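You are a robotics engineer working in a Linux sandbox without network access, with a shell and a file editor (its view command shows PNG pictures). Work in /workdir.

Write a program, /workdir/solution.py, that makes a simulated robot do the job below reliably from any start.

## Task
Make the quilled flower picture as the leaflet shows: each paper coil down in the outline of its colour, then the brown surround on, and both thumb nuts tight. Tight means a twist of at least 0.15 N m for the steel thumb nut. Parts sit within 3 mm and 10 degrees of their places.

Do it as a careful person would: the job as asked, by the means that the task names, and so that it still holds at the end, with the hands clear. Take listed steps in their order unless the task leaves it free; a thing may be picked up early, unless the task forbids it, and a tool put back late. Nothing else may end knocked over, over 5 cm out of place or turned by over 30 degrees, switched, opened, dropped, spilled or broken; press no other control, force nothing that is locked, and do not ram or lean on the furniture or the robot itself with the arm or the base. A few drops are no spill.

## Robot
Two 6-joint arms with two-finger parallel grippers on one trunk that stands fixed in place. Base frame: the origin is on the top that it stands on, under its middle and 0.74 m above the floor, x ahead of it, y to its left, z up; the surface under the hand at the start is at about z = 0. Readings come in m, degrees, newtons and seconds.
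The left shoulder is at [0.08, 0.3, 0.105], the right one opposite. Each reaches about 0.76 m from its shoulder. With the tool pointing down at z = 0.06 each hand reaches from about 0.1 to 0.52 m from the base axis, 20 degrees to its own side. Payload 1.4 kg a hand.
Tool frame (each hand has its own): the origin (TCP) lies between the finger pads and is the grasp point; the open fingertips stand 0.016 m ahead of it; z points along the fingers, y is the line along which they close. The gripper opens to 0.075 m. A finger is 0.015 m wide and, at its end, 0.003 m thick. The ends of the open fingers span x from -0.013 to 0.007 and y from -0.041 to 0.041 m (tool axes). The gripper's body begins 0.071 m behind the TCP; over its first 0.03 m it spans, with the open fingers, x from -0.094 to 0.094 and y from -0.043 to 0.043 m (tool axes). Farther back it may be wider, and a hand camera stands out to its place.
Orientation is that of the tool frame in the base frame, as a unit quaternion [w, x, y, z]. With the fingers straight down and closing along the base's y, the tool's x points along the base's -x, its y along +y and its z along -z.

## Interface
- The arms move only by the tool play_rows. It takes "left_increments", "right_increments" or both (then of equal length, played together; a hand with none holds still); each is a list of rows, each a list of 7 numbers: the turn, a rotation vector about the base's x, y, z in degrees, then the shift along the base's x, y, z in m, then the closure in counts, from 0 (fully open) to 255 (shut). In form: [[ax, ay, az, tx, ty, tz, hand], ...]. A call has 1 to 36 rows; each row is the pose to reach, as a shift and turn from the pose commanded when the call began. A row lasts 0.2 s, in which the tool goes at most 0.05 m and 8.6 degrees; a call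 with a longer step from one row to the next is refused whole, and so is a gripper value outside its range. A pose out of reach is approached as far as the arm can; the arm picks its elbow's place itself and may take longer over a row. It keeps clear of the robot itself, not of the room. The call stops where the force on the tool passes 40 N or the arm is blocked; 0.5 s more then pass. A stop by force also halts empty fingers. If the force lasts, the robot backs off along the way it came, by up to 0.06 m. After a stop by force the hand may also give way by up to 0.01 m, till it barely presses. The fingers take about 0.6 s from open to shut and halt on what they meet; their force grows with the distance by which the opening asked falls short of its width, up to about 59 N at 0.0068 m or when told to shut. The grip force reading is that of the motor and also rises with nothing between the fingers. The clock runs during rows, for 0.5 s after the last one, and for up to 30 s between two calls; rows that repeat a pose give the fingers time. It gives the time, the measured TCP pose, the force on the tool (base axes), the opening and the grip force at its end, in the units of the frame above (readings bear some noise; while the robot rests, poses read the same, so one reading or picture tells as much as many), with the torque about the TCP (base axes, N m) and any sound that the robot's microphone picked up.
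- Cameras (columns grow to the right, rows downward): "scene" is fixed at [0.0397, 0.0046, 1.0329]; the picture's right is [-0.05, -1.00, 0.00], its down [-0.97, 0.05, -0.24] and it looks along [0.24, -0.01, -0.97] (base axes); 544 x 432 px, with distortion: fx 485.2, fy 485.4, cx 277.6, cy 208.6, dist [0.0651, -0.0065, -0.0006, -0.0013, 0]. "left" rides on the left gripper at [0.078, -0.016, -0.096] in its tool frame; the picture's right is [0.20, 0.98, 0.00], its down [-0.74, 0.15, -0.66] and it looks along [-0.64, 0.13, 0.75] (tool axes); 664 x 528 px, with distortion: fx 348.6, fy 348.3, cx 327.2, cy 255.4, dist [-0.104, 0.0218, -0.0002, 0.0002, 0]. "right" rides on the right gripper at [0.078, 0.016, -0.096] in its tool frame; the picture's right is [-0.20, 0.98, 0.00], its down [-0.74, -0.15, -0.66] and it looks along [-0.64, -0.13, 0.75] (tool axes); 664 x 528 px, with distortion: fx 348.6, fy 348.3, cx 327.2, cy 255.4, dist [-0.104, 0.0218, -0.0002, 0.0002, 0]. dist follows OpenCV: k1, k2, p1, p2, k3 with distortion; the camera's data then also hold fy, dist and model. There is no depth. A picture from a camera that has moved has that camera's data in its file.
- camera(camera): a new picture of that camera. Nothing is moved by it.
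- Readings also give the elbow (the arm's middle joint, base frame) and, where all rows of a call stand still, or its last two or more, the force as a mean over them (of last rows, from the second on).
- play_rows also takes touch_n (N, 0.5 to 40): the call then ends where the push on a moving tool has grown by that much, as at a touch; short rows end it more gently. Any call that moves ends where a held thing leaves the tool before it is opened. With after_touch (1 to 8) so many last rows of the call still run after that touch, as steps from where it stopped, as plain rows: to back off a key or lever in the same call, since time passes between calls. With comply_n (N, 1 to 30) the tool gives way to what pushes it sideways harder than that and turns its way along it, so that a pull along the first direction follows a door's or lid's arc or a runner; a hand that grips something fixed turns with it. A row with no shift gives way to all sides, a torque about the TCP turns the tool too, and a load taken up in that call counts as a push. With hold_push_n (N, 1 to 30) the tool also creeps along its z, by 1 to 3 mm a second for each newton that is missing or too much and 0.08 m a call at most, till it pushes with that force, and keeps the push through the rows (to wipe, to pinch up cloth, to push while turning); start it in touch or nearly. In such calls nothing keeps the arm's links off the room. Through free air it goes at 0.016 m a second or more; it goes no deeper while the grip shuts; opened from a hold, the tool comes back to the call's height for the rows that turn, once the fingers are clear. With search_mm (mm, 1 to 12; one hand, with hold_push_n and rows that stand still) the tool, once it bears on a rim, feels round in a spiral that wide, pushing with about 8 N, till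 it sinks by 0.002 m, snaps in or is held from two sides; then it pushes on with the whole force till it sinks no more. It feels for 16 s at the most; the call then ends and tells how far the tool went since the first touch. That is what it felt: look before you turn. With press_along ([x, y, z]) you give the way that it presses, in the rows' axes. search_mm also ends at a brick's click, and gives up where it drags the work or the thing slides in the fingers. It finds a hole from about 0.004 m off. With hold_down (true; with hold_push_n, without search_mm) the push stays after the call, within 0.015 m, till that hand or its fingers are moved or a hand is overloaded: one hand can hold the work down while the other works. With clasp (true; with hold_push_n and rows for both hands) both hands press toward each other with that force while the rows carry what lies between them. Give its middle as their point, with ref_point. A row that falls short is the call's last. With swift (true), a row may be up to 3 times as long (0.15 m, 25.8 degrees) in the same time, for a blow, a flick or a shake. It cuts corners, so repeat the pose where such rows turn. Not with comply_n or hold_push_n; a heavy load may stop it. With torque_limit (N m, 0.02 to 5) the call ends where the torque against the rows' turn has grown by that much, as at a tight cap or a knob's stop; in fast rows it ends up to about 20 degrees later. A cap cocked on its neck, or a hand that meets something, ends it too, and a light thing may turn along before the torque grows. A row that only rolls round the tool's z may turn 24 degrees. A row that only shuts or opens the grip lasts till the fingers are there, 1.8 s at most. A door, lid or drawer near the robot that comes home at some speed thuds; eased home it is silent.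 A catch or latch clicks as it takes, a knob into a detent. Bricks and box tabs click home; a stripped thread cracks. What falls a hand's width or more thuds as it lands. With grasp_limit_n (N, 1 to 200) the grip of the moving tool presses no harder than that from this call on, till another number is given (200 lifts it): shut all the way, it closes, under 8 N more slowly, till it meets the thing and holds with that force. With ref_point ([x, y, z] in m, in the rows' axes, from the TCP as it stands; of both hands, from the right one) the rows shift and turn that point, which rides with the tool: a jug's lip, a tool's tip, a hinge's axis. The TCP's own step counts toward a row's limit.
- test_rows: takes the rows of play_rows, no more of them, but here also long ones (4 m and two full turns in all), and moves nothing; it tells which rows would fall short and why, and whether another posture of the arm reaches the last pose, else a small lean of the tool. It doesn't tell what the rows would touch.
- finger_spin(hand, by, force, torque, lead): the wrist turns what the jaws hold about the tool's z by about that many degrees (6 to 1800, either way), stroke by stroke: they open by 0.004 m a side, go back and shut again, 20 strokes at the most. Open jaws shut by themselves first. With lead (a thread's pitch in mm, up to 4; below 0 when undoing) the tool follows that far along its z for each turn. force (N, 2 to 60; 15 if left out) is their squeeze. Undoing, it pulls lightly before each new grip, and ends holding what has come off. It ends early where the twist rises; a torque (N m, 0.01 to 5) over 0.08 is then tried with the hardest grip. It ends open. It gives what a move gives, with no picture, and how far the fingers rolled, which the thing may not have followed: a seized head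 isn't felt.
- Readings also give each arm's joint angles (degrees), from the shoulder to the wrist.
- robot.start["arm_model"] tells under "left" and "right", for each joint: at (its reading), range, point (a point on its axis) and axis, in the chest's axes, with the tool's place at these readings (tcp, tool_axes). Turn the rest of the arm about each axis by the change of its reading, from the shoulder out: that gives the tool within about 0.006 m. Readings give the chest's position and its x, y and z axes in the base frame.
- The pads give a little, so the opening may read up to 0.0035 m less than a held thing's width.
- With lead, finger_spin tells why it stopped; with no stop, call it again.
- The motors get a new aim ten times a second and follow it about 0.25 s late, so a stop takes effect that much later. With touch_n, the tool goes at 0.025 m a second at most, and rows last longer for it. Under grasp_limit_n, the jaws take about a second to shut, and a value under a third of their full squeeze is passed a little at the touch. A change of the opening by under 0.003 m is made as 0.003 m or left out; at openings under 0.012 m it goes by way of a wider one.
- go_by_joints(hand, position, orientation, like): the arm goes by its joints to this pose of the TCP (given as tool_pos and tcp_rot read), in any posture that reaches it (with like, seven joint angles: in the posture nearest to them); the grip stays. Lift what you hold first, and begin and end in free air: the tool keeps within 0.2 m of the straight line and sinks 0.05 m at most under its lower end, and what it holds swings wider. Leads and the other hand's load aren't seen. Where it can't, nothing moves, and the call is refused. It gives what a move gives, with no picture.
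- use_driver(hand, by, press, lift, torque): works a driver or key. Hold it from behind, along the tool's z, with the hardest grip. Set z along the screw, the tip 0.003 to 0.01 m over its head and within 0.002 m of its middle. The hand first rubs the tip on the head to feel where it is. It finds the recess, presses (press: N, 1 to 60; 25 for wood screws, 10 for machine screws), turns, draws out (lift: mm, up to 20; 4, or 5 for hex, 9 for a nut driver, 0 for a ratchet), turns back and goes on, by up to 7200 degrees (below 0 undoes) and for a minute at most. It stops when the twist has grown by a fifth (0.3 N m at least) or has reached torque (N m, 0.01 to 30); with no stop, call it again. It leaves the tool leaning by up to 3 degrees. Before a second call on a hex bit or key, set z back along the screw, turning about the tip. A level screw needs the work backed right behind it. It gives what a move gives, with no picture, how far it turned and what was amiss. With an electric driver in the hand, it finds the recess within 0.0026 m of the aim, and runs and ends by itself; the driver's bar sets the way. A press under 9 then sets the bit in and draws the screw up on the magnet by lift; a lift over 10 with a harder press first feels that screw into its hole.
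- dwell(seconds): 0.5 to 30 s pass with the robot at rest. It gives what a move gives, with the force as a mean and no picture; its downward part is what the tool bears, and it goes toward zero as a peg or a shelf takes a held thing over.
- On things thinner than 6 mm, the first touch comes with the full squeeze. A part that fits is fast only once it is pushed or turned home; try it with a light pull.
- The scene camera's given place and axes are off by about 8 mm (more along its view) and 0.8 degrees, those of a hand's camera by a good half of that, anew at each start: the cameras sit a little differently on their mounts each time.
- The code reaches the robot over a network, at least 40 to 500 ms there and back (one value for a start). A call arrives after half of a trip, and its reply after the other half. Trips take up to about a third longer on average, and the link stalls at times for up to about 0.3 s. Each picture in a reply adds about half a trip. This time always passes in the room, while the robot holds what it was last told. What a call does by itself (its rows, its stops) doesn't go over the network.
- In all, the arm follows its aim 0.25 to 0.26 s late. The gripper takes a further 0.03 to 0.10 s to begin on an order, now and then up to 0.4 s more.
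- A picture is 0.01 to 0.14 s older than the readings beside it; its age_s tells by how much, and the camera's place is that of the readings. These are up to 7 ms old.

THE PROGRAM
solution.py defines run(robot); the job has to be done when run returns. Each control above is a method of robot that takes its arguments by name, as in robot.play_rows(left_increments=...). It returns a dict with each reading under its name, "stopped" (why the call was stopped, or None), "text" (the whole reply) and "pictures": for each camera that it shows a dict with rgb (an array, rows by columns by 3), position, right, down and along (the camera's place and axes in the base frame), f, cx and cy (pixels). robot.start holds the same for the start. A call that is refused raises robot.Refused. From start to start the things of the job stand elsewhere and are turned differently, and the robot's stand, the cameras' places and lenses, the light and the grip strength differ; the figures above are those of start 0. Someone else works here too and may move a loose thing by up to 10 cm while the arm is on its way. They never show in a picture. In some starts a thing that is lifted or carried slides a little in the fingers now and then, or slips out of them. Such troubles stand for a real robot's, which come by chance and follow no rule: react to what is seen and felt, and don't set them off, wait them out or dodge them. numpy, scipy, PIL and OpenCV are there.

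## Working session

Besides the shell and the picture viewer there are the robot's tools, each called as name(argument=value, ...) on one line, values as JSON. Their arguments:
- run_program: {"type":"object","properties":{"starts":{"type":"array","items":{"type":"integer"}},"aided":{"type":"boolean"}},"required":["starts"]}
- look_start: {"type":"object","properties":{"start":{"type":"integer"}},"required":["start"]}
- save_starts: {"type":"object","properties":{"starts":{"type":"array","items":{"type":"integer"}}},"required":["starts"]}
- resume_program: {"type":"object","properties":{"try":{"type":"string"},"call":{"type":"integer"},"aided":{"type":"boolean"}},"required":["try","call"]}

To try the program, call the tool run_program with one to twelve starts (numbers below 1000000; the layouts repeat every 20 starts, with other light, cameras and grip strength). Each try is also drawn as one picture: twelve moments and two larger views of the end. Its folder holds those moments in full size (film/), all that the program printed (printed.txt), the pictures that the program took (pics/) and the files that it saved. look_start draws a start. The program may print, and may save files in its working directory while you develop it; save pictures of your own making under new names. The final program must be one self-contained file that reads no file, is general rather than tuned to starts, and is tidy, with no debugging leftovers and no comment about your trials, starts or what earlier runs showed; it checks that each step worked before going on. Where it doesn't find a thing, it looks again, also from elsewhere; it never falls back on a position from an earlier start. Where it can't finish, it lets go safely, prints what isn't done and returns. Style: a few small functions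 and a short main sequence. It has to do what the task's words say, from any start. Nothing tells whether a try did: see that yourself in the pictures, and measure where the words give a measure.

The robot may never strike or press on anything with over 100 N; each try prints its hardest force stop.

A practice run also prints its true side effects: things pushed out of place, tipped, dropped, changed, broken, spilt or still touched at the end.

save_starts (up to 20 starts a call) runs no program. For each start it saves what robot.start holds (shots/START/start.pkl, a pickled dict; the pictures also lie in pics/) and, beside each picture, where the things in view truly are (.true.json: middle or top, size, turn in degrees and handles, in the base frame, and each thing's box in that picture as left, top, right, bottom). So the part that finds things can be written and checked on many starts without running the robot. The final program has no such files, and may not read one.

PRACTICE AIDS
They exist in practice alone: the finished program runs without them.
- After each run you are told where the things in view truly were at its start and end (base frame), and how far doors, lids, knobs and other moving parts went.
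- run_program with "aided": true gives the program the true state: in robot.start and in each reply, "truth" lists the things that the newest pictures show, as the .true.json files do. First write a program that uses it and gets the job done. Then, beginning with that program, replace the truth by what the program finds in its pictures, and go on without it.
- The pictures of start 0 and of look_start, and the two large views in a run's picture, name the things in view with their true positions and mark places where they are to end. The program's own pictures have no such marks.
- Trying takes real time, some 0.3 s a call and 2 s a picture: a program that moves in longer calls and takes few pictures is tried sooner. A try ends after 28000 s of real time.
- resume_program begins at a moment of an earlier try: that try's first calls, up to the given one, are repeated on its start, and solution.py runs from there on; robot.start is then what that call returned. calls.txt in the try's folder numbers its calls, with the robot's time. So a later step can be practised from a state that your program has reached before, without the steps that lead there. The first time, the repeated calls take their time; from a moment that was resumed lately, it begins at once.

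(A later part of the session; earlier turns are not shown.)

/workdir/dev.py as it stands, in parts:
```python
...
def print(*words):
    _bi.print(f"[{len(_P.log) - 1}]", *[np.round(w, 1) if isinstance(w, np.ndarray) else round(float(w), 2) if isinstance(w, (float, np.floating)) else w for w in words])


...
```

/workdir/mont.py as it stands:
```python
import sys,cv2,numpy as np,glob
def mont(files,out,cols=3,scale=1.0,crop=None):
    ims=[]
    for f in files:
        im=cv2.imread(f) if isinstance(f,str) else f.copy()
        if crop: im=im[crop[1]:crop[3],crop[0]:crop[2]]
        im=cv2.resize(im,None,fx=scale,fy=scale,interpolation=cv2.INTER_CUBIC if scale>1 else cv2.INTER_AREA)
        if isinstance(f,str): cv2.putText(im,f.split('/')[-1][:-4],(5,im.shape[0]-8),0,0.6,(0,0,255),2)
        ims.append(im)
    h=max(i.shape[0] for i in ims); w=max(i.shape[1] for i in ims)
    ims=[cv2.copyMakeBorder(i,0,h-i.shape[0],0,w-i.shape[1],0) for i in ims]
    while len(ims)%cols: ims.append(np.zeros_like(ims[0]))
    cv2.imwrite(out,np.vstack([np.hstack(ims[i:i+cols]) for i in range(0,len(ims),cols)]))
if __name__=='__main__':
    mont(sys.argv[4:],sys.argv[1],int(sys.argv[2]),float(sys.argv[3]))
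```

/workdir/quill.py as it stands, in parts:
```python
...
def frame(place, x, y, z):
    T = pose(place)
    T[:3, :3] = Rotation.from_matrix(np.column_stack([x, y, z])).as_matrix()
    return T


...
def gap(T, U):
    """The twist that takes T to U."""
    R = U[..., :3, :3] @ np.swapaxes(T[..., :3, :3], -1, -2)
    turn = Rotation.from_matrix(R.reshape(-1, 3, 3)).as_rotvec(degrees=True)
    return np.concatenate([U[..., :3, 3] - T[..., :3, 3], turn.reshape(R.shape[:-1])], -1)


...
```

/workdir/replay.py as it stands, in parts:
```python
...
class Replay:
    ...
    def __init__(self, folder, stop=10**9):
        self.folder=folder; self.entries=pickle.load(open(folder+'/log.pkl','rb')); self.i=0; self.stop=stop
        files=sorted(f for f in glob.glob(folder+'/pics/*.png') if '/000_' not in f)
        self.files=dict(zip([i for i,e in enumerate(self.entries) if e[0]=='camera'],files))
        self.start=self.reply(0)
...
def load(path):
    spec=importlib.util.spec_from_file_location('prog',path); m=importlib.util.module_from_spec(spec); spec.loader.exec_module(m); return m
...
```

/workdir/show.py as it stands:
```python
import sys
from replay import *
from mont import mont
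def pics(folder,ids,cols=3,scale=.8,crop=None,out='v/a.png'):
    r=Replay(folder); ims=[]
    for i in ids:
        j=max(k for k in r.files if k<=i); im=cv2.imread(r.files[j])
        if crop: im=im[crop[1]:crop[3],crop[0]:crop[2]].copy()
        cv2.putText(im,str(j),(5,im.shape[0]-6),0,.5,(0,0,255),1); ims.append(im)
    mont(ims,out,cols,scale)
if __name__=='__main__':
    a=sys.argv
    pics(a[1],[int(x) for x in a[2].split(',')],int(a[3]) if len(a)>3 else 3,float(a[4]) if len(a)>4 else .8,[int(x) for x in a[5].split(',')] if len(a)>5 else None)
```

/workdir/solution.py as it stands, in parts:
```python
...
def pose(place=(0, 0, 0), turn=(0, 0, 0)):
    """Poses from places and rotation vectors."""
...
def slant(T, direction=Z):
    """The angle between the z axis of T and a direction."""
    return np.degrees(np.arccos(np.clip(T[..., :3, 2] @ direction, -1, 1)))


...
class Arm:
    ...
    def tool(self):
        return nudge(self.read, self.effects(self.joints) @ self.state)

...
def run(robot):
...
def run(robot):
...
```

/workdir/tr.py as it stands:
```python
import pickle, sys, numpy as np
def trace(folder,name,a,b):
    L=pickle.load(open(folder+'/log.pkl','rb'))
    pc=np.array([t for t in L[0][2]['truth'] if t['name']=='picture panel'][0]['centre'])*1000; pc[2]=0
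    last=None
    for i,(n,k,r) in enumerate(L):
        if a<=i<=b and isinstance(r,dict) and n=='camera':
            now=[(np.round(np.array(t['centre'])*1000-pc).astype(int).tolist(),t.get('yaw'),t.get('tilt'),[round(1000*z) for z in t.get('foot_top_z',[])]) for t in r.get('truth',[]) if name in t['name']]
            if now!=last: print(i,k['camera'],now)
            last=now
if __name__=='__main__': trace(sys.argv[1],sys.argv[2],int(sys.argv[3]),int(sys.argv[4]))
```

```bash
cd /workdir; python - <<'E'
import pickle
L=pickle.load(open('runs/013_start0/log.pkl','rb'))
print([t['name'] for t in L[0][2]['truth']])
print([t['name'] for t in L[264][2]['truth']])
print(L[264][2]['truth'][0])
E
python show.py runs/013_start0 251,256,262,264,298,303 3 .8
```

```text
['centre coil', 'petal coil', 'petal coil', 'petal coil', 'petal coil', 'petal coil', 'leaf coil', 'bud coil', 'leaf coil', 'bud coil', 'picture surround', 'steel thumb nut', 'steel thumb nut', 'quilling board', 'picture panel', 'quilling leaflet']
['centre coil', 'petal coil', 'petal coil', 'petal coil', 'petal coil', 'petal coil', 'leaf coil', 'bud coil', 'leaf coil', 'bud coil', 'picture surround', 'steel thumb nut', 'steel thumb nut', 'picture panel', 'quilling board', 'quilling leaflet']
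{'name': 'centre coil', 'centre': [0.355, 0.086, 0.037], 'size': [0.024, 0.023, 0.017], 'yaw': 103.0, 'tilt': 0, 'foot_top_z': [0.028, 0.045]}
```

View /workdir/v/a.png

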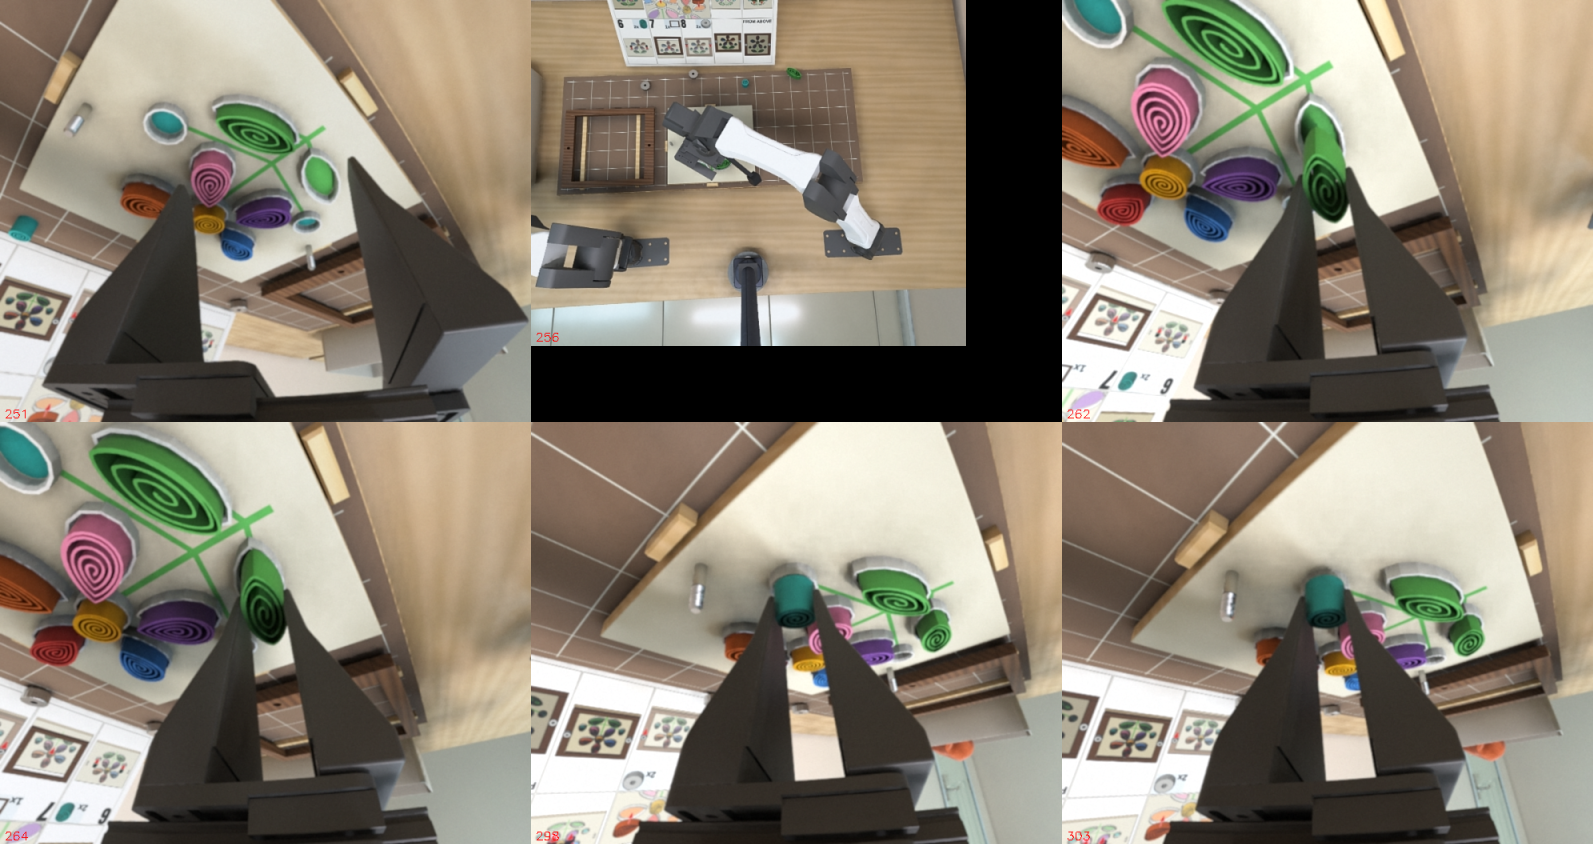

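```bash
cd /workdir; python tr.py runs/013_start0 "bud" 250 420 | cut -c1-200
```

```text
251 right [([-117, -348, 25], -88.0, 0, [16, 33]), ([170, -98, 25], 46.0, 0, [16, 33])]
256 right [([-117, -348, 25], -88.0, 0, [16, 33]), ([-24, -67, 60], 45.0, 1, [51, 68])]
258 right [([-117, -348, 25], -88.0, 0, [16, 33]), ([-27, -69, 46], 45.0, 1, [38, 55])]
260 right [([-117, -348, 25], -88.0, 0, [16, 33]), ([-26, -68, 49], 45.0, 1, [40, 58])]
262 right [([-117, -348, 25], -88.0, 0, [16, 33]), ([-27, -68, 48], 45.0, 1, [39, 56])]
264 right [([-117, -348, 25], -88.0, 0, [16, 33]), ([-27, -68, 43], 45.0, 1, [35, 52])]
266 right [([-117, -348, 25], -88.0, 0, [16, 33]), ([-27, -69, 47], 45.0, 1, [38, 56])]
268 right [([-117, -348, 25], -88.0, 0, [16, 33]), ([-27, -69, 43], 45.0, 2, [35, 52])]
270 right [([-117, -348, 25], -88.0, 0, [16, 33]), ([-28, -71, 45], 45.0, 2, [36, 54])]
272 right [([-117, -348, 25], -88.0, 0, [16, 33]), ([-28, -70, 47], 45.0, 2, [38, 56])]
274 right [([-117, -348, 25], -88.0, 0, [16, 33]), ([-28, -71, 43], 45.0, 1, [35, 52])]
276 right [([-117, -348, 25], -88.0, 0, [16, 33]), ([-25, -69, 46], 45.0, 2, [38, 55])]
278 right [([-117, -348, 25], -88.0, 0, [16, 33]), ([-25, -69, 47], 45.0, 2, [38, 56])]
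280 right [([-117, -348, 25], -88.0, 0, [16, 33]), ([-25, -69, 48], 45.0, 2, [39, 57])]
282 right [([-117, -348, 25], -88.0, 0, [16, 33]), ([-26, -69, 47], 45.0, 2, [38, 56])]
284 right [([-117, -348, 25], -88.0, 0, [16, 33]), ([-26, -69, 43], 45.0, 2, [35, 52])]
286 right [([-117, -348, 25], -88.0, 0, [16, 33]), ([-26, -69, 46], 45.0, 2, [37, 55])]
288 right [([-117, -348, 25], -88.0, 0, [16, 33]), ([-26, -69, 48], 45.0, 2, [39, 57])]
290 right [([-117, -348, 25], -88.0, 0, [16, 33]), ([-26, -70, 48], 45.0, 2, [39, 57])]
292 right [([-117, -348, 25], -88.0, 0, [16, 33]), ([-26, -70, 43], 45.0, 2, [35, 52])]
294 right [([-117, -348, 25], -88.0, 0, [16, 33]), ([-26, -71, 46], 45.0, 2, [37, 55])]
296 right [([-117, -348, 25], -88.0, 0, [16, 33]), ([-27, -69, 48], 45.0, 2, [39, 57])]
298 right [([-117, -348, 25], -88.0, 0, [16, 33]), ([-28, -69, 43], 45.0, 2, [35, 52])]
303 right [([-117, -348, 25], -88.0, 0, [16, 33]), ([-22, -63, 40], 40.0, 51, [27, 53])]
308 scene [([-22, -63, 40], 40.0, 51, [27, 53])]
319 scene [([-117, -348, 25], -88.0, 0, [16, 33]), ([-22, -63, 40], 40.0, 51, [27, 53])]
329 right [([-24, -66, 60], 69.0, 3, [51, 69]), ([-22, -63, 40], 40.0, 51, [27, 52])]
331 right [([-27, -70, 55], 80.0, 36, [41, 69]), ([-22, -64, 40], 39.0, 53, [27, 53])]
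333 right [([-28, -70, 55], 80.0, 37, [41, 69]), ([-22, -63, 40], 34.0, 53, [26, 53])]
335 right [([-29, -70, 54], 81.0, 38, [40, 68]), ([-22, -63, 40], 31.0, 52, [26, 53])]
337 right [([-29, -71, 54], 81.0, 39, [40, 68]), ([-22, -63, 40], 31.0, 50, [26, 53])]
339 right [([-32, -75, 47], 89.0, 56, [32, 61]), ([-21, -63, 40], 36.0, 34, [27, 52])]
343 right [([-45, -93, 37], -149.0, 180, [28, 45]), ([-23, -64, 39], 37.0, 22, [27, 51])]
359 right [([-45, -93, 37], -149.0, 180, [28, 45]), ([-22, -65, 56], 39.0, 1, [47, 64])]
361 right [([-45, -93, 37], -149.0, 180, [28, 45]), ([-22, -64, 45], 39.0, 1, [36, 53])]
363 right [([-45, -93, 37], -149.0, 180, [28, 45]), ([-23, -65, 40], 39.0, 1, [31, 48])]
365 right [([-45, -93, 37], -149.0, 180, [28, 45]), ([-22, -65, 42], 39.0, 1, [34, 51])]
367 right [([-45, -93, 37], -149.0, 180, [28, 45]), ([-23, -65, 40], 39.0, 0, [31, 48])]
369 right [([-45, -93, 37], -149.0, 180, [28, 45]), ([-23, -65, 41], 39.0, 0, [32, 50])]
371 right [([-45, -93, 37], -149.0, 180, [28, 45]), ([-23, -65, 40], 39.0, 1, [31, 49])]
373 right [([-45, -93, 37], -149.0, 180, [28, 45]), ([-22, -64, 42], 39.0, 0, [33, 51])]
375 right [([-45, -93, 37], -149.0, 180, [28, 45]), ([-21, -64, 44], 39.0, 0, [35, 52])]
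377 right [([-45, -93, 37], -149.0, 180, [28, 45]), ([-23, -65, 42], 42.0, 8, [32, 51])]
379 right [([-45, -93, 37], -149.0, 180, [28, 45]), ([-22, -65, 44], 41.0, 10, [33, 54])]
381 right [([-45, -93, 37], -149.0, 180, [28, 45]), ([-22, -64, 45], 41.0, 10, [35, 56])]
383 right [([-45, -93, 37], -149.0, 180, [28, 45]), ([-23, -64, 46], 40.0, 11, [35, 57])]
385 right [([-45, -93, 37], -149.0, 180, [28, 45]), ([-22, -66, 45], 40.0, 10, [35, 56])]
387 right [([-45, -93, 37], -149.0, 180, [28, 45]), ([-23, -67, 42], 41.0, 10, [32, 53])]
389 right [([-45, -93, 37], -149.0, 180, [28, 45]), ([-26, -64, 44], 41.0, 10, [34, 55])]
391 right [([-45, -93, 37], -149.0, 180, [28, 45]), ([-26, -63, 46], 40.0, 11, [35, 56])]
393 right [([-45, -93, 37], -149.0, 180, [28, 45]), ([-24, -65, 44], 40.0, 10, [34, 55])]
395 right [([-45, -93, 37], -149.0, 180, [28, 45]), ([-26, -64, 45], 40.0, 10, [34, 56])]
397 right [([-45, -93, 37], -149.0, 180, [28, 45]), ([-25, -64, 43], 40.0, 10, [33, 54])]
402 right [([-45, -93, 37], -149.0, 180, [28, 45]), ([-23, -66, 37], 42.0, 0, [28, 45])]
```

```bash
cd /workdir; ls runs/013_start0/pics | sed -n '1,6p;50,60p'; sed -i "s|files=sorted(f for f in glob.glob(folder+'/pics/\*.png') if '/000_' not in f)|files=sorted((f for f in glob.glob(folder+'/pics/*.png') if '/000_' not in f),key=lambda f:int(f.split('/')[-1].split('_')[0]))|" replay.py
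cat > t45.py <<'E'
import sys, io, contextlib
from replay import *
folder=sys.argv[1]
m=load(folder+'/solution.py'); r=Replay(folder)
L=r.entries
pc=np.array([t for t in L[0][2]['truth'] if t['name']=='picture panel'][0]['centre'])*1000; pc[2]=0
out=sys.stdout
def truth(p):
    ts=[np.array(t['centre'])*1000-pc for t in L[r.i][2].get('truth',[]) if 'coil' in t['name'] or 'nut' in t['name']]
    return min(ts,key=lambda t:np.linalg.norm(t-p))
oi=m.in_hand; op=m.pick
st={}
def pick(arm,thing,tool,width):
    st['n']=0; st['pose']=thing.pose.copy(); st['t0']=truth(thing.pose[:3,3]); st['call']=r.i
    st['cam']=arm.tool.copy()
    op(arm,thing,tool,width); st['tool']=arm.tool.copy(); st['held']=thing.held.copy(); st['rows']=[]
def in_hand(bench,arm):
    oi(bench,arm); th=arm.load
    if th.colour=='brown': return
    st['n']+=1
    t=truth(th.pose[:3,3])
    st['rows'].append((np.linalg.inv(arm.tool)@np.r_[t,1])[:3])
    if st['n']==3:
        tr=np.mean(st['rows'],0)
        print(st['call'],th.colour,arm.side,'tilt',round(180-m.slant(st['tool'])),'pick err',np.round(st['pose'][:3,3]-st['t0'],1),'| held0',np.round(st['held'][:3,3],1),'now',np.round(th.held[:3,3],1),'true',np.round(tr,1),'err',np.round(th.held[:3,3]-tr,1),file=out)
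m.pick=pick; m.in_hand=in_hand
try:
    with contextlib.redirect_stdout(io.StringIO()): m.run(r)
except Done: pass
E
nproc; for s in 0 1 6 13; do python t45.py runs/013_start$s > v/o$s.txt 2>&1 & done; wait; for s in 0 1 6 13; do echo == $s; cat v/o$s.txt; done
```

```text
000_left.json
000_left.png
000_right.json
000_right.png
000_scene.json
000_scene.png
075_right.png
077_right.json
077_right.png
080_right.json
080_right.png
085_right.json
085_right.png
087_right.json
087_right.png
089_right.json
089_right.png
2
== 0
29 yellow left tilt 0 pick err [-0.6 -0.5 -0.4] | held0 [-1.5 -0.9 17.6] now [-2.1  0.3 17.6] true [-1.8  0.3 17.2] err [-0.3 -0.1  0.4]
63 orange right tilt 10 pick err [-0.4 -0.5 -0.5] | held0 [-4.  -0.5 18.3] now [-4.9 -0.3 18.3] true [-4.3 -0.3 17.9] err [-0.5  0.   0.4]
96 red left tilt 0 pick err [-0.3 -0.4 -0.6] | held0 [ 3.6 -0.4 16.6] now [ 3.2  0.2 16.6] true [ 3.3  0.4 16.4] err [-0.  -0.1  0.2]
118 blue right tilt 20 pick err [-0.5 -1.1 -0.4] | held0 [ 6.2  0.1 16.1] now [ 5.6 -0.3 16.1] true [ 6.3 -0.5 15.5] err [-0.7  0.2  0.5]
183 pink left tilt 0 pick err [-0.8 -1.  -0.6] | held0 [-6.1 -0.8 16.9] now [-6.   0.2 16.9] true [-6.6  0.1 17. ] err [ 0.5  0.1 -0.1]
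206 green right tilt 0 pick err [-0.3 -0.2 -0.7] | held0 [-1.   0.5 15.9] now [-1.4 -0.3 15.9] true [-0.9 -1.  15.1] err [-0.6  0.7  0.8]
228 green right tilt 10 pick err [ 0.7 -0.5 -0.5] | held0 [ 1.6 -0.1 18.6] now [-0.5 -0.5 18.6] true [ 0.9 -0.9 16.1] err [-1.4  0.5  2.5]
251 teal right tilt 20 pick err [ 0.8  0.9 -1.1] | held0 [ 2.2  0.5 18.1] now [-0.9 -0.8 18.1] true [ 1.6 -1.  14.5] err [-2.4  0.2  3.6]
323 teal right tilt 0 pick err [-1.2 -1.1 -0.7] | held0 [-1.4  1.  16.2] now [-0.5 -1.4 16.2] true [-1.9 -0.7 11.8] err [ 1.4 -0.7  4.4]
355 teal right tilt 0 pick err [-1.5 -1.1  2. ] | held0 [-1.3 -0.1 13.8] now [-1.3  0.1 13.8] true [-3.9 -0.3 15.7] err [ 2.6  0.4 -1.8]
521 teal left tilt 0 pick err [-1.  -0.6 -0.6] | held0 [-0.4  0.  15.9] now [-1.1  0.3 15.9] true [-1.3  0.5 15.4] err [ 0.2 -0.2  0.5]
665 steel left tilt 0 pick err [ 0.3  0.7 -0.2] | held0 [-1.9 -0.3 11.9] now [ 1.8 -0.3  8.2] true [-2.1  0.4 12.5] err [ 3.9 -0.7 -4.3]
847 steel left tilt 0 pick err [ 0.6  0.  -0. ] | held0 [-0.7 -0.5 12.7] now [ 3.2 -0.2  7.8] true [-0.5  0.8 11.9] err [ 3.8 -1.  -4.1]
== 1
27 yellow left tilt 0 pick err [-1.3 -0.7 -0.6] | held0 [-1.5  0.4 16. ] now [-1.1  0.2 16. ] true [-1.2  0.2 15.9] err [0.1 0.  0.1]
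61 orange left tilt 0 pick err [-0.4  0.1 -0.5] | held0 [ 4.6  0.4 17.6] now [ 4.6  0.3 17.6] true [ 5.   0.7 17.4] err [-0.4 -0.4  0.2]
115 red left tilt 0 pick err [-0.7 -0.1 -0.6] | held0 [ 4.4  0.1 16.5] now [ 4.1  0.3 16.5] true [ 3.4  0.2 16.8] err [ 0.7  0.1 -0.3]
351 purple left tilt 0 pick err [-0.7 -0.3 -0.6] | held0 [-6.6  0.9 15.2] now [-5.9  0.2 15.2] true [-6.7  1.4 14.9] err [ 0.7 -1.2  0.3]
368 pink left tilt 0 pick err [-0.9 -0.4 -0.6] | held0 [-5.8  0.1 16.3] now [-6.9  0.4 16.3] true [-7.3 -0.2 15.5] err [0.4 0.6 0.8]
389 green right tilt 10 pick err [-0.3 -0.4 -0.6] | held0 [ 0.5 -0.3 16.3] now [ 0.5 -0.3 16.3] true [ 1.4 -1.4 15.6] err [-0.8  1.1  0.7]
411 green right tilt 20 pick err [-0.1 -0.4 -0.4] | held0 [ 2.2 -0.3 17.6] now [ 1.8 -0.2 17.6] true [ 1.3 -1.  17.6] err [0.4 0.8 0. ]
432 teal right tilt 20 pick err [ 0.2 -0.5 -0. ] | held0 [ 0.2 -0.3 16.6] now [-0.  -0.3 16.6] true [-0.1 -0.5 15.9] err [0.  0.3 0.7]
== 6
25 yellow right tilt 0 pick err [-0.5 -0.4 -0.5] | held0 [-1.  -0.  16.1] now [-1.4 -0.4 16.1] true [-1.1 -0.  15. ] err [-0.3 -0.4  1.1]
136 red left tilt 0 pick err [-0.4 -0.3 -0.5] | held0 [ 3.7  0.5 15.6] now [ 3.5  0.2 15.6] true [ 3.1  0.  15.9] err [ 0.5  0.2 -0.2]
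177 blue left tilt 0 pick err [-0.2  0.2 -0.5] | held0 [-5.8  1.  16.4] now [-6.9  0.3 16.4] true [-6.4  0.6 16.4] err [-0.4 -0.3  0.1]
200 purple right tilt 0 pick err [-0.6 -0.5 -0.3] | held0 [ 4.2  0.6 16.5] now [ 3.9 -0.3 16.5] true [ 4.3 -0.5 16.3] err [-0.5  0.2  0.3]
224 pink left tilt 0 pick err [-0.4  0.  -0.8] | held0 [-5.5 -0.4 16.5] now [-5.5  0.3 16.5] true [-6.   0.3 16.5] err [0.5 0.  0. ]
246 green right tilt 0 pick err [ 0.2 -0.1 -0.6] | held0 [-1.4  1.4 16.9] now [-2.9 -0.7 16.9] true [-0.8 -1.3 14.6] err [-2.1  0.6  2.3]
265 green right tilt 0 pick err [ 0.1 -0.7 -0.4] | held0 [-0.7 -0.6 17.5] now [-0.6 -0.2 17.5] true [-1.5 -1.1 17.8] err [ 1.   1.  -0.3]
286 teal right tilt 0 pick err [-1.1 -0.8 -0.6] | held0 [-1.5 -0.  16.6] now [-1.8 -0.2 16.6] true [-2.2  0.  16.3] err [ 0.3 -0.2  0.3]
310 teal left tilt 10 pick err [ 0.6  0.  -0.7] | held0 [-2.5  0.8 16.3] now [-2.9  0.5 16.3] true [-2.7  0.9 15.7] err [-0.2 -0.4  0.7]
== 13
26 yellow left tilt 0 pick err [ 0.5 -0.6 -0.6] | held0 [-1.9 -0.1 16.7] now [-1.5  0.1 16.7] true [-1.9  0.2 17. ] err [ 0.4 -0.1 -0.4]
64 orange left tilt 0 pick err [-0.6  0.1 -0.4] | held0 [ 4.8  0.3 15.9] now [ 5.8  0.2 15.9] true [ 6.1  0.4 15.8] err [-0.4 -0.2  0.1]
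98 red left tilt 0 pick err [-1.1 -0.3 -0.5] | held0 [ 3.6  0.2 16.2] now [ 4.8  0.2 16.2] true [ 4.8 -0.1 16.2] err [-0.   0.3 -0. ]
136 blue left tilt 0 pick err [-0.5 -0.8 -0.3] | held0 [-5.9 -1.6 16.7] now [-6.4  0.2 16.7] true [-5.8  0.3 15.9] err [-0.6 -0.1  0.8]
174 purple left tilt 0 pick err [-1.2 -0.7 -0.4] | held0 [-5.9 -0.  15.2] now [-5.6  0.1 15.2] true [-5.8  0.5 15. ] err [ 0.2 -0.4  0.2]
211 pink left tilt 0 pick err [-1.1 -0.3 -0.4] | held0 [-5.7  0.3 15.6] now [-5.3  0.2 15.6] true [-5.7  0.1 15.6] err [ 0.4  0.1 -0. ]
230 green left tilt 10 pick err [ 0.4 -0.1 -0.9] | held0 [-2.7  0.9 16.4] now [-1.9  0.1 16.4] true [-2.5  1.  16.8] err [ 0.6 -1.  -0.3]
255 green right tilt 20 pick err [ 0.2 -0.5 -0.2] | held0 [ 2.1  0.5 18.7] now [ 2.2 -0.4 18.7] true [ 2.3 -0.9 18. ] err [-0.1  0.6  0.6]
274 teal right tilt 0 pick err [ 0.1 -0.7 -0.6] | held0 [-1.3 -1.4 16.5] now [-1.6 -0.3 16.5] true [-0.8 -1.1 15.9] err [-0.9  0.8  0.6]
298 teal left tilt 10 pick err [-1.2 -0.6 -0.9] | held0 [-2.9  0.7 17.9] now [-2.5  0.2 17.9] true [-1.8  0.3 16.3] err [-0.7 -0.1  1.6]
660 steel left tilt 0 pick err [ 0.7  0.5 -0.7] | held0 [-1.1  0.7 12.9] now [ 3.3 -0.2  8.5] true [-1.4 -0.2 13.1] err [ 4.7 -0.  -4.6]
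705 steel left tilt 0 pick err [-0.1  0.2 -0.2] | held0 [-0.3  0.2 13. ] now [ 3.9 -0.1  8. ] true [-0.5  0.2 12.6] err [ 4.4 -0.3 -4.6]
786 steel left tilt 0 pick err [ 0.5  0.2 -0.1] | held0 [-2.2  0.3 11.7] now [-1.6  0.1 11.7] true [-1.4  1.2 10.6] err [-0.2 -1.2  1. ]
```

```bash
cd /workdir; cat > t46.py <<'E'
import pickle,sys,numpy as np
np.set_printoptions(suppress=True,linewidth=200,precision=1)
def show(folder,a,b):
    L=pickle.load(open(folder+'/log.pkl','rb'))
    for i in range(a,b+1):
        n,k,r=L[i]
        if n=='play_rows':
            side='left' if 'left_increments' in k else 'right'
            rows=np.array(k[side+'_increments'])
            print(i,side,len(rows),'last',rows[-1,3:6]*1000,round(rows[-1,6]),'pos',np.array(r[side+'_tool_pos'])*1000,'F',r[side+'_ft_force'],'w',r[side+'_grip_width'],'t',r['time'],r['stopped'])
        elif n=='camera':
            print(i,'cam',k['camera'],np.array(r['left_tool_pos'])*1000,np.array(r['right_tool_pos'])*1000, r['time'])
if __name__=='__main__':
    for a in sys.argv[2:]: show(sys.argv[1],*map(int,a.split('-'))); print()
E
python t46.py runs/013_start0 250-255 227-232; python t46.py runs/013_start6 245-250;  python t46.py runs/013_start13 297-302
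```

```text
250 right 5 last [  4.5  12.2 -38.4] 153 pos [503.6 -15.9  52.1] F [4.4, 1.6, 0.1] w 0.0307 t 442.2 None
245 right 5 last [ -0.7   2.2 -39.3] 153 pos [ 464.8 -126.1   53.6] F [0.0, -0.3, 1.6] w 0.029 t 564.1 None
297 left 6 last [ -6.4  -5.2 -53.3] 153 pos [ 168.3 -231.    48.4] F [0.0, 0.8, 0.3] w 0.029 t 635.9 NoneTraceback (most recent call last):
  File "/workdir/t46.py", line 14, in <module>
    for a in sys.argv[2:]: show(sys.argv[1],*map(int,a.split('-'))); print()
                           ~~~~^^^^^^^^^^^^^^^^^^^^^^^^^^^^^^^^^^^^
  File "/workdir/t46.py", line 12, in show
    print(i,'cam',k['camera'],np.array(r['left_tool_pos'])*1000,np.array(r['right_tool_pos'])*1000, r['time'])
                                       ~^^^^^^^^^^^^^^^^^
KeyError: 'left_tool_pos'
Traceback (most recent call last):
  File "/workdir/t46.py", line 14, in <module>
    for a in sys.argv[2:]: show(sys.argv[1],*map(int,a.split('-'))); print()
                           ~~~~^^^^^^^^^^^^^^^^^^^^^^^^^^^^^^^^^^^^
  File "/workdir/t46.py", line 12, in show
    print(i,'cam',k['camera'],np.array(r['left_tool_pos'])*1000,np.array(r['right_tool_pos'])*1000, r['time'])
                                       ~^^^^^^^^^^^^^^^^^
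KeyError: 'left_tool_pos'
Traceback (most recent call last):
  File "/workdir/t46.py", line 14, in <module>
    for a in sys.argv[2:]: show(sys.argv[1],*map(int,a.split('-'))); print()
                           ~~~~^^^^^^^^^^^^^^^^^^^^^^^^^^^^^^^^^^^^
  File "/workdir/t46.py", line 12, in show
    print(i,'cam',k['camera'],np.array(r['left_tool_pos'])*1000,np.array(r['right_tool_pos'])*1000, r['time'])
                                       ~^^^^^^^^^^^^^^^^^
KeyError: 'left_tool_pos'
```

```bash
cd /workdir; sed -i "s|print(i,'cam',k\['camera'\].*|print(i,'cam',k['camera'])|" t46.py
python t46.py runs/013_start0 250-255 227-232; python t46.py runs/013_start6 245-250;  python t46.py runs/013_start13 297-302; python -c "
import pickle
L=pickle.load(open('runs/013_start0/log.pkl','rb'))
print(L[251][2].keys(), L[251][2]['text']); print(L[254][2]['text'])"
```

```text
250 right 5 last [  4.5  12.2 -38.4] 153 pos [503.6 -15.9  52.1] F [4.4, 1.6, 0.1] w 0.0307 t 442.2 None
251 cam right
252 right 4 last [  1.6   5.5 -10.8] 153 pos [505.6 -10.5  43.1] F [-3.9, -3.2, -1.1] w 0.0307 t 444.4 None
253 right 2 last [-0.2  0.1 -0.1] 153 pos [505.6 -10.5  43.1] F [-3.8, -2.6, -1.5] w 0.0307 t 445.4 None
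254 right 3 last [0. 0. 0.] 255 pos [505.6  -9.8  42.4] F [-4.1, -2.3, -0.5] w 0.017 t 447.7 None
255 right 20 last [-192.9   30.6   33.7] 255 pos [311.4  20.4  75.8] F [1.4, 1.6, 0.8] w 0.017 t 452.4 None

227 right 5 last [  2.    7.6 -38.4] 153 pos [ 528.9 -150.3   52.6] F [5.2, 1.5, -0.3] w 0.0307 t 414.3 None
228 cam right
229 right 3 last [  1.3   2.2 -11.1] 153 pos [ 530.1 -147.5   41.1] F [4.7, 1.5, -0.3] w 0.0307 t 415.9 None
230 right 3 last [0. 0. 0.] 255 pos [ 530.8 -147.2   42.9] F [-4.2, -1.5, -0.3] w 0.018 t 418.0 None
231 right 20 last [-255.4  266.6   37.4] 255 pos [274.4 119.9  79.2] F [3.4, 4.9, 1.5] w 0.018 t 422.7 None
232 cam right

245 right 5 last [ -0.7   2.2 -39.3] 153 pos [ 464.8 -126.1   53.6] F [0.0, -0.3, 1.6] w 0.029 t 564.1 None
246 cam right
247 right 4 last [  0.2   0.2 -12.1] 153 pos [ 465.7 -126.    41.3] F [-1.9, -1.2, -0.5] w 0.029 t 566.7 None
248 right 3 last [0. 0. 0.] 255 pos [ 467.  -125.5   41.6] F [-3.2, -2.4, -0.6] w 0.0182 t 569.0 None
249 right 16 last [-197.9  140.1   33.4] 255 pos [267.6  15.8  72.9] F [2.0, 4.2, 0.3] w 0.0182 t 573.3 None
250 cam right

297 left 6 last [ -6.4  -5.2 -53.3] 153 pos [ 168.3 -231.    48.4] F [0.0, 0.8, 0.3] w 0.029 t 635.9 None
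298 cam left
299 left 4 last [ -3.8  -1.6 -12.7] 153 pos [ 164.7 -232.7   35.7] F [1.4, -0.1, 1.2] w 0.029 t 638.7 None
300 left 2 last [-0.1  0.2 -0.3] 153 pos [ 164.6 -232.6   35.7] F [-0.1, -0.1, 0.8] w 0.029 t 640.0 None
301 left 3 last [0. 0. 0.] 255 pos [ 164.2 -232.9   35.3] F [-0.3, 2.3, 0.2] w 0.0173 t 642.3 None
302 left 14 last [124.7 165.8  59.5] 255 pos [288.2 -66.7  93.3] F [5.4, -6.1, 1.7] w 0.0173 t 646.1 None

dict_keys(['stopped', 'text', 'taken', 'truth', 'pictures']) taken
time: 447.7
left_tool_pos: [0.0662, 0.468, 0.1531]
left_tcp_rot: [0.003, -0.61, 0.792, 0.039]
left_ft_force: [-0.4, -0.1, -0.3]
left_mean force: [0.08, 0.06, 0.12]
left_ft_torque: [0.01, 0.0, 0.02]
left_grip_width: 0.0747
left_finger_force: 0.2
left_joint angles: [-83.0, -16.1, 0.0, 111.5, 81.1, 92.8, -7.9]
left_elbow: [0.054, 0.2472, 0.359]
right_tool_pos: [0.5056, -0.0098, 0.0424]
right_tcp_rot: [0.155, -0.503, 0.847, 0.076]
right_ft_force: [-4.1, -2.3, -0.5]
right_mean force: [-0.46, -0.52, -0.37]
right_ft_torque: [0.03, -0.05, -0.01]
right_grip_width: 0.017
right_finger_force: 12.1
right_joint angles: [32.7, 58.2, 0.0, 36.4, 67.2, 82.0, -27.4]
right_elbow: [0.2659, -0.1679, 0.244]
right joints allow a turn about the tool's z of: [150.0, -90.0]
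chest position: [-0.0001, -0.0, 0.105]
chest axes: [[1.0, 0.0, 0.0], [0.0, 1.0, 0.0], [0.0, 0.0, 1.0]]
```

```bash
cd /workdir; cat > t47.py <<'E'
import pickle,sys,numpy as np
from replay import load
m=load('quill.py')
np.set_printoptions(suppress=True,linewidth=200,precision=1)
def rd(r,s):
    w,x,y,z=r[s+'_tcp_rot']; return m.pose(1000*np.array(r[s+'_tool_pos']),m.Rotation.from_quat([x,y,z,w]).as_rotvec(degrees=True))
def cp(p): return m.frame(1000*np.array(p['position']),p['right'],p['down'],p['along'])
for f in sys.argv[1:]:
    L=pickle.load(open(f+'/log.pkl','rb'))
    mount={s:np.linalg.inv(rd(L[0][2],s))@cp(L[0][2]['pictures'][s]) for s in ('left','right')}
    last=L[0][2]; D=[]
    for i,(n,k,r) in enumerate(L):
        if n=='play_rows' and isinstance(r,dict): last=r
        if n=='camera' and k['camera']!='scene':
            s=k['camera']; d=m.gap(rd(last,s),cp(r['pictures'][s])@np.linalg.inv(mount[s])); D.append(np.r_[i,d,r['pictures'][s].get('age_s',0)])
    D=np.array(D); n=np.linalg.norm(D[:,1:4],axis=1)
    print(f,'rms',np.sqrt((D[:,1:7]**2).mean(0)).round(2).tolist(),'pct',np.percentile(n,[50,75,90,99]).round(2).tolist())
    for i in (228,251,246,298):
        if i in D[:,0]: print('  ',D[D[:,0]==i][0])
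print(L[298][2]['pictures']['left'].keys())
E
python t47.py runs/013_start{0,1,6,13}
```

```text
runs/013_start0 rms [0.98, 0.82, 0.24, 0.09, 0.11, 0.11] pct [0.97, 1.51, 2.07, 2.83]
   [228.    0.6   0.2  -0.2   0.   -0.1  -0.    0. ]
   [251.    1.1   0.6   0.2   0.1  -0.1  -0.    0. ]
   [246.    0.9   0.6   0.1   0.1  -0.1  -0.1   0. ]
   [298.    1.1   0.3   0.3   0.   -0.1  -0.1   0. ]
runs/013_start1 rms [0.74, 0.6, 0.35, 0.07, 0.05, 0.06] pct [0.93, 1.22, 1.4, 1.68]
   [228.    0.1   0.8   0.1  -0.1  -0.    0.    0.1]
runs/013_start6 rms [0.63, 0.48, 0.3, 0.05, 0.05, 0.05] pct [0.7, 1.05, 1.28, 1.71]
   [246.   -0.1   0.6   0.4  -0.    0.1   0.1   0. ]
runs/013_start13 rms [0.72, 0.61, 0.24, 0.1, 0.09, 0.09] pct [0.55, 0.94, 1.59, 2.82]
   [228.   -0.3  -1.3   0.3   0.1  -0.1   0.2   0. ]
   [298.   -0.6  -0.2   0.3   0.   -0.1   0.1   0.1]
dict_keys(['position', 'right', 'down', 'along', 'f', 'cx', 'cy', 'fy', 'dist', 'model', 'age_s'])
```

```bash
cd /workdir; cat > t47.py <<'E'
import pickle,sys,numpy as np
from replay import load
m=load('quill.py')
np.set_printoptions(suppress=True,linewidth=200,precision=2)
def rd(r,s):
    w,x,y,z=r[s+'_tcp_rot']; return m.pose(1000*np.array(r[s+'_tool_pos']),m.Rotation.from_quat([x,y,z,w]).as_rotvec(degrees=True))
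def cp(p): return m.frame(1000*np.array(p['position']),p['right'],p['down'],p['along'])
for f in sys.argv[1:]:
    L=pickle.load(open(f+'/log.pkl','rb'))
    for side in 'left','right':
        m0=np.linalg.inv(rd(L[0][2],side))@cp(L[0][2]['pictures'][side])
        last=L[0][2]; D=[]
        for i,(n,k,r) in enumerate(L):
            if n=='play_rows' and isinstance(r,dict): last=r
            if n=='camera' and k['camera']==side:
                D.append(np.r_[i,m.gap(m0,np.linalg.inv(rd(last,side))@cp(r['pictures'][side]))])
        D=np.array(D); med=np.median(D[:,1:],0); R=D[:,1:]-med; n=np.linalg.norm(R[:,:3],axis=1)
        print(f,side,'median',med,'std',R.std(0),'pct',np.percentile(n,[50,75,90,99]))
        if f.endswith('start0') and side=='right': print(np.c_[D[:,0],R][(D[:,0]>226)&(D[:,0]<285)])
E
python t47.py runs/013_start{0,1,6,13}
```

```text
runs/013_start0 left median [ 0.19 -0.3  -0.03  0.07  0.06  0.  ] std [0.68 0.77 0.24 0.08 0.07 0.12] pct [0.76 1.25 1.99 2.49]
runs/013_start0 right median [-0.66 -0.36  0.23  0.09 -0.07  0.04] std [0.54 0.47 0.27 0.06 0.06 0.05] pct [0.51 0.98 1.17 1.96]
[[228.     0.26   0.07   0.15  -0.03   0.03  -0.01]
 [232.    -0.5   -0.02  -0.25  -0.03  -0.01   0.02]
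 [234.    -0.44  -0.26  -0.01   0.01  -0.02  -0.  ]
 [236.    -0.14  -0.4    0.25  -0.03  -0.07  -0.07]
 [238.    -0.3   -0.09   0.4    0.04  -0.03   0.04]
 [240.    -0.35  -0.3    0.29  -0.06  -0.08   0.05]
 [242.    -0.39  -0.21   0.1   -0.04   0.04  -0.02]
 [246.    -0.08   0.04   0.06  -0.01  -0.02   0.02]
 [249.    -0.18  -0.19   0.08   0.01  -0.03   0.03]
 [251.    -0.31  -0.22   0.09  -0.04  -0.02  -0.02]
 [256.    -0.08  -0.16   0.07  -0.03  -0.04   0.06]
 [258.     0.02  -0.07   0.19  -0.03  -0.04  -0.01]
 [260.    -0.08  -0.13   0.13  -0.01  -0.04  -0.02]
 [262.     0.03   0.03  -0.02   0.04  -0.01  -0.02]
 [264.    -0.08   0.28   0.04   0.09  -0.06   0.03]
 [266.     0.09  -0.16   0.23  -0.03  -0.13  -0.02]
 [268.    -0.1   -0.24   0.12   0.01  -0.06  -0.04]
 [270.    -0.19  -0.08   0.27   0.08  -0.02   0.  ]
 [272.     0.08   0.12   0.21   0.06  -0.05   0.04]
 [274.    -0.03   0.1    0.05  -0.01  -0.1    0.02]
 [276.    -0.01  -0.26  -0.29  -0.03  -0.03  -0.05]
 [278.     0.1   -0.14  -0.21  -0.01  -0.08   0.03]
 [280.    -0.34  -0.15  -0.09  -0.    -0.04  -0.01]
 [282.    -0.21   0.02   0.23   0.07  -0.    -0.04]
 [284.    -0.13  -0.1   -0.07   0.     0.01  -0.03]]
runs/013_start1 left median [-0.12 -0.42  0.22  0.04  0.04 -0.05] std [0.44 0.58 0.18 0.05 0.05 0.04] pct [0.63 0.94 1.16 1.43]
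runs/013_start1 right median [-0.58  0.01  0.34 -0.02  0.01 -0.01] std [0.3  0.69 0.18 0.05 0.07 0.04] pct [0.54 1.18 1.3  1.57]
runs/013_start6 left median [ 0.02 -0.58 -0.25 -0.03  0.02  0.01] std [0.4  0.59 0.19 0.04 0.04 0.05] pct [0.62 0.86 1.04 1.47]
runs/013_start6 right median [ 0.13 -0.19 -0.33 -0.04  0.   -0.01] std [0.42 0.48 0.21 0.05 0.05 0.04] pct [0.59 0.93 1.03 1.18]
runs/013_start13 left median [ 0.18  0.39  0.02  0.08 -0.08 -0.08] std [0.51 0.61 0.22 0.06 0.05 0.05] pct [0.4  0.78 1.4  2.63]
runs/013_start13 right median [ 0.93  0.24 -0.26  0.03 -0.01  0.03] std [0.67 0.49 0.24 0.05 0.05 0.05] pct [0.71 1.2  1.26 1.53]
```

```bash
cd /workdir; python show.py runs/013_start0 264,303,305,310,343,422,431,730,917 3 .8
```

```text
(no output)
```

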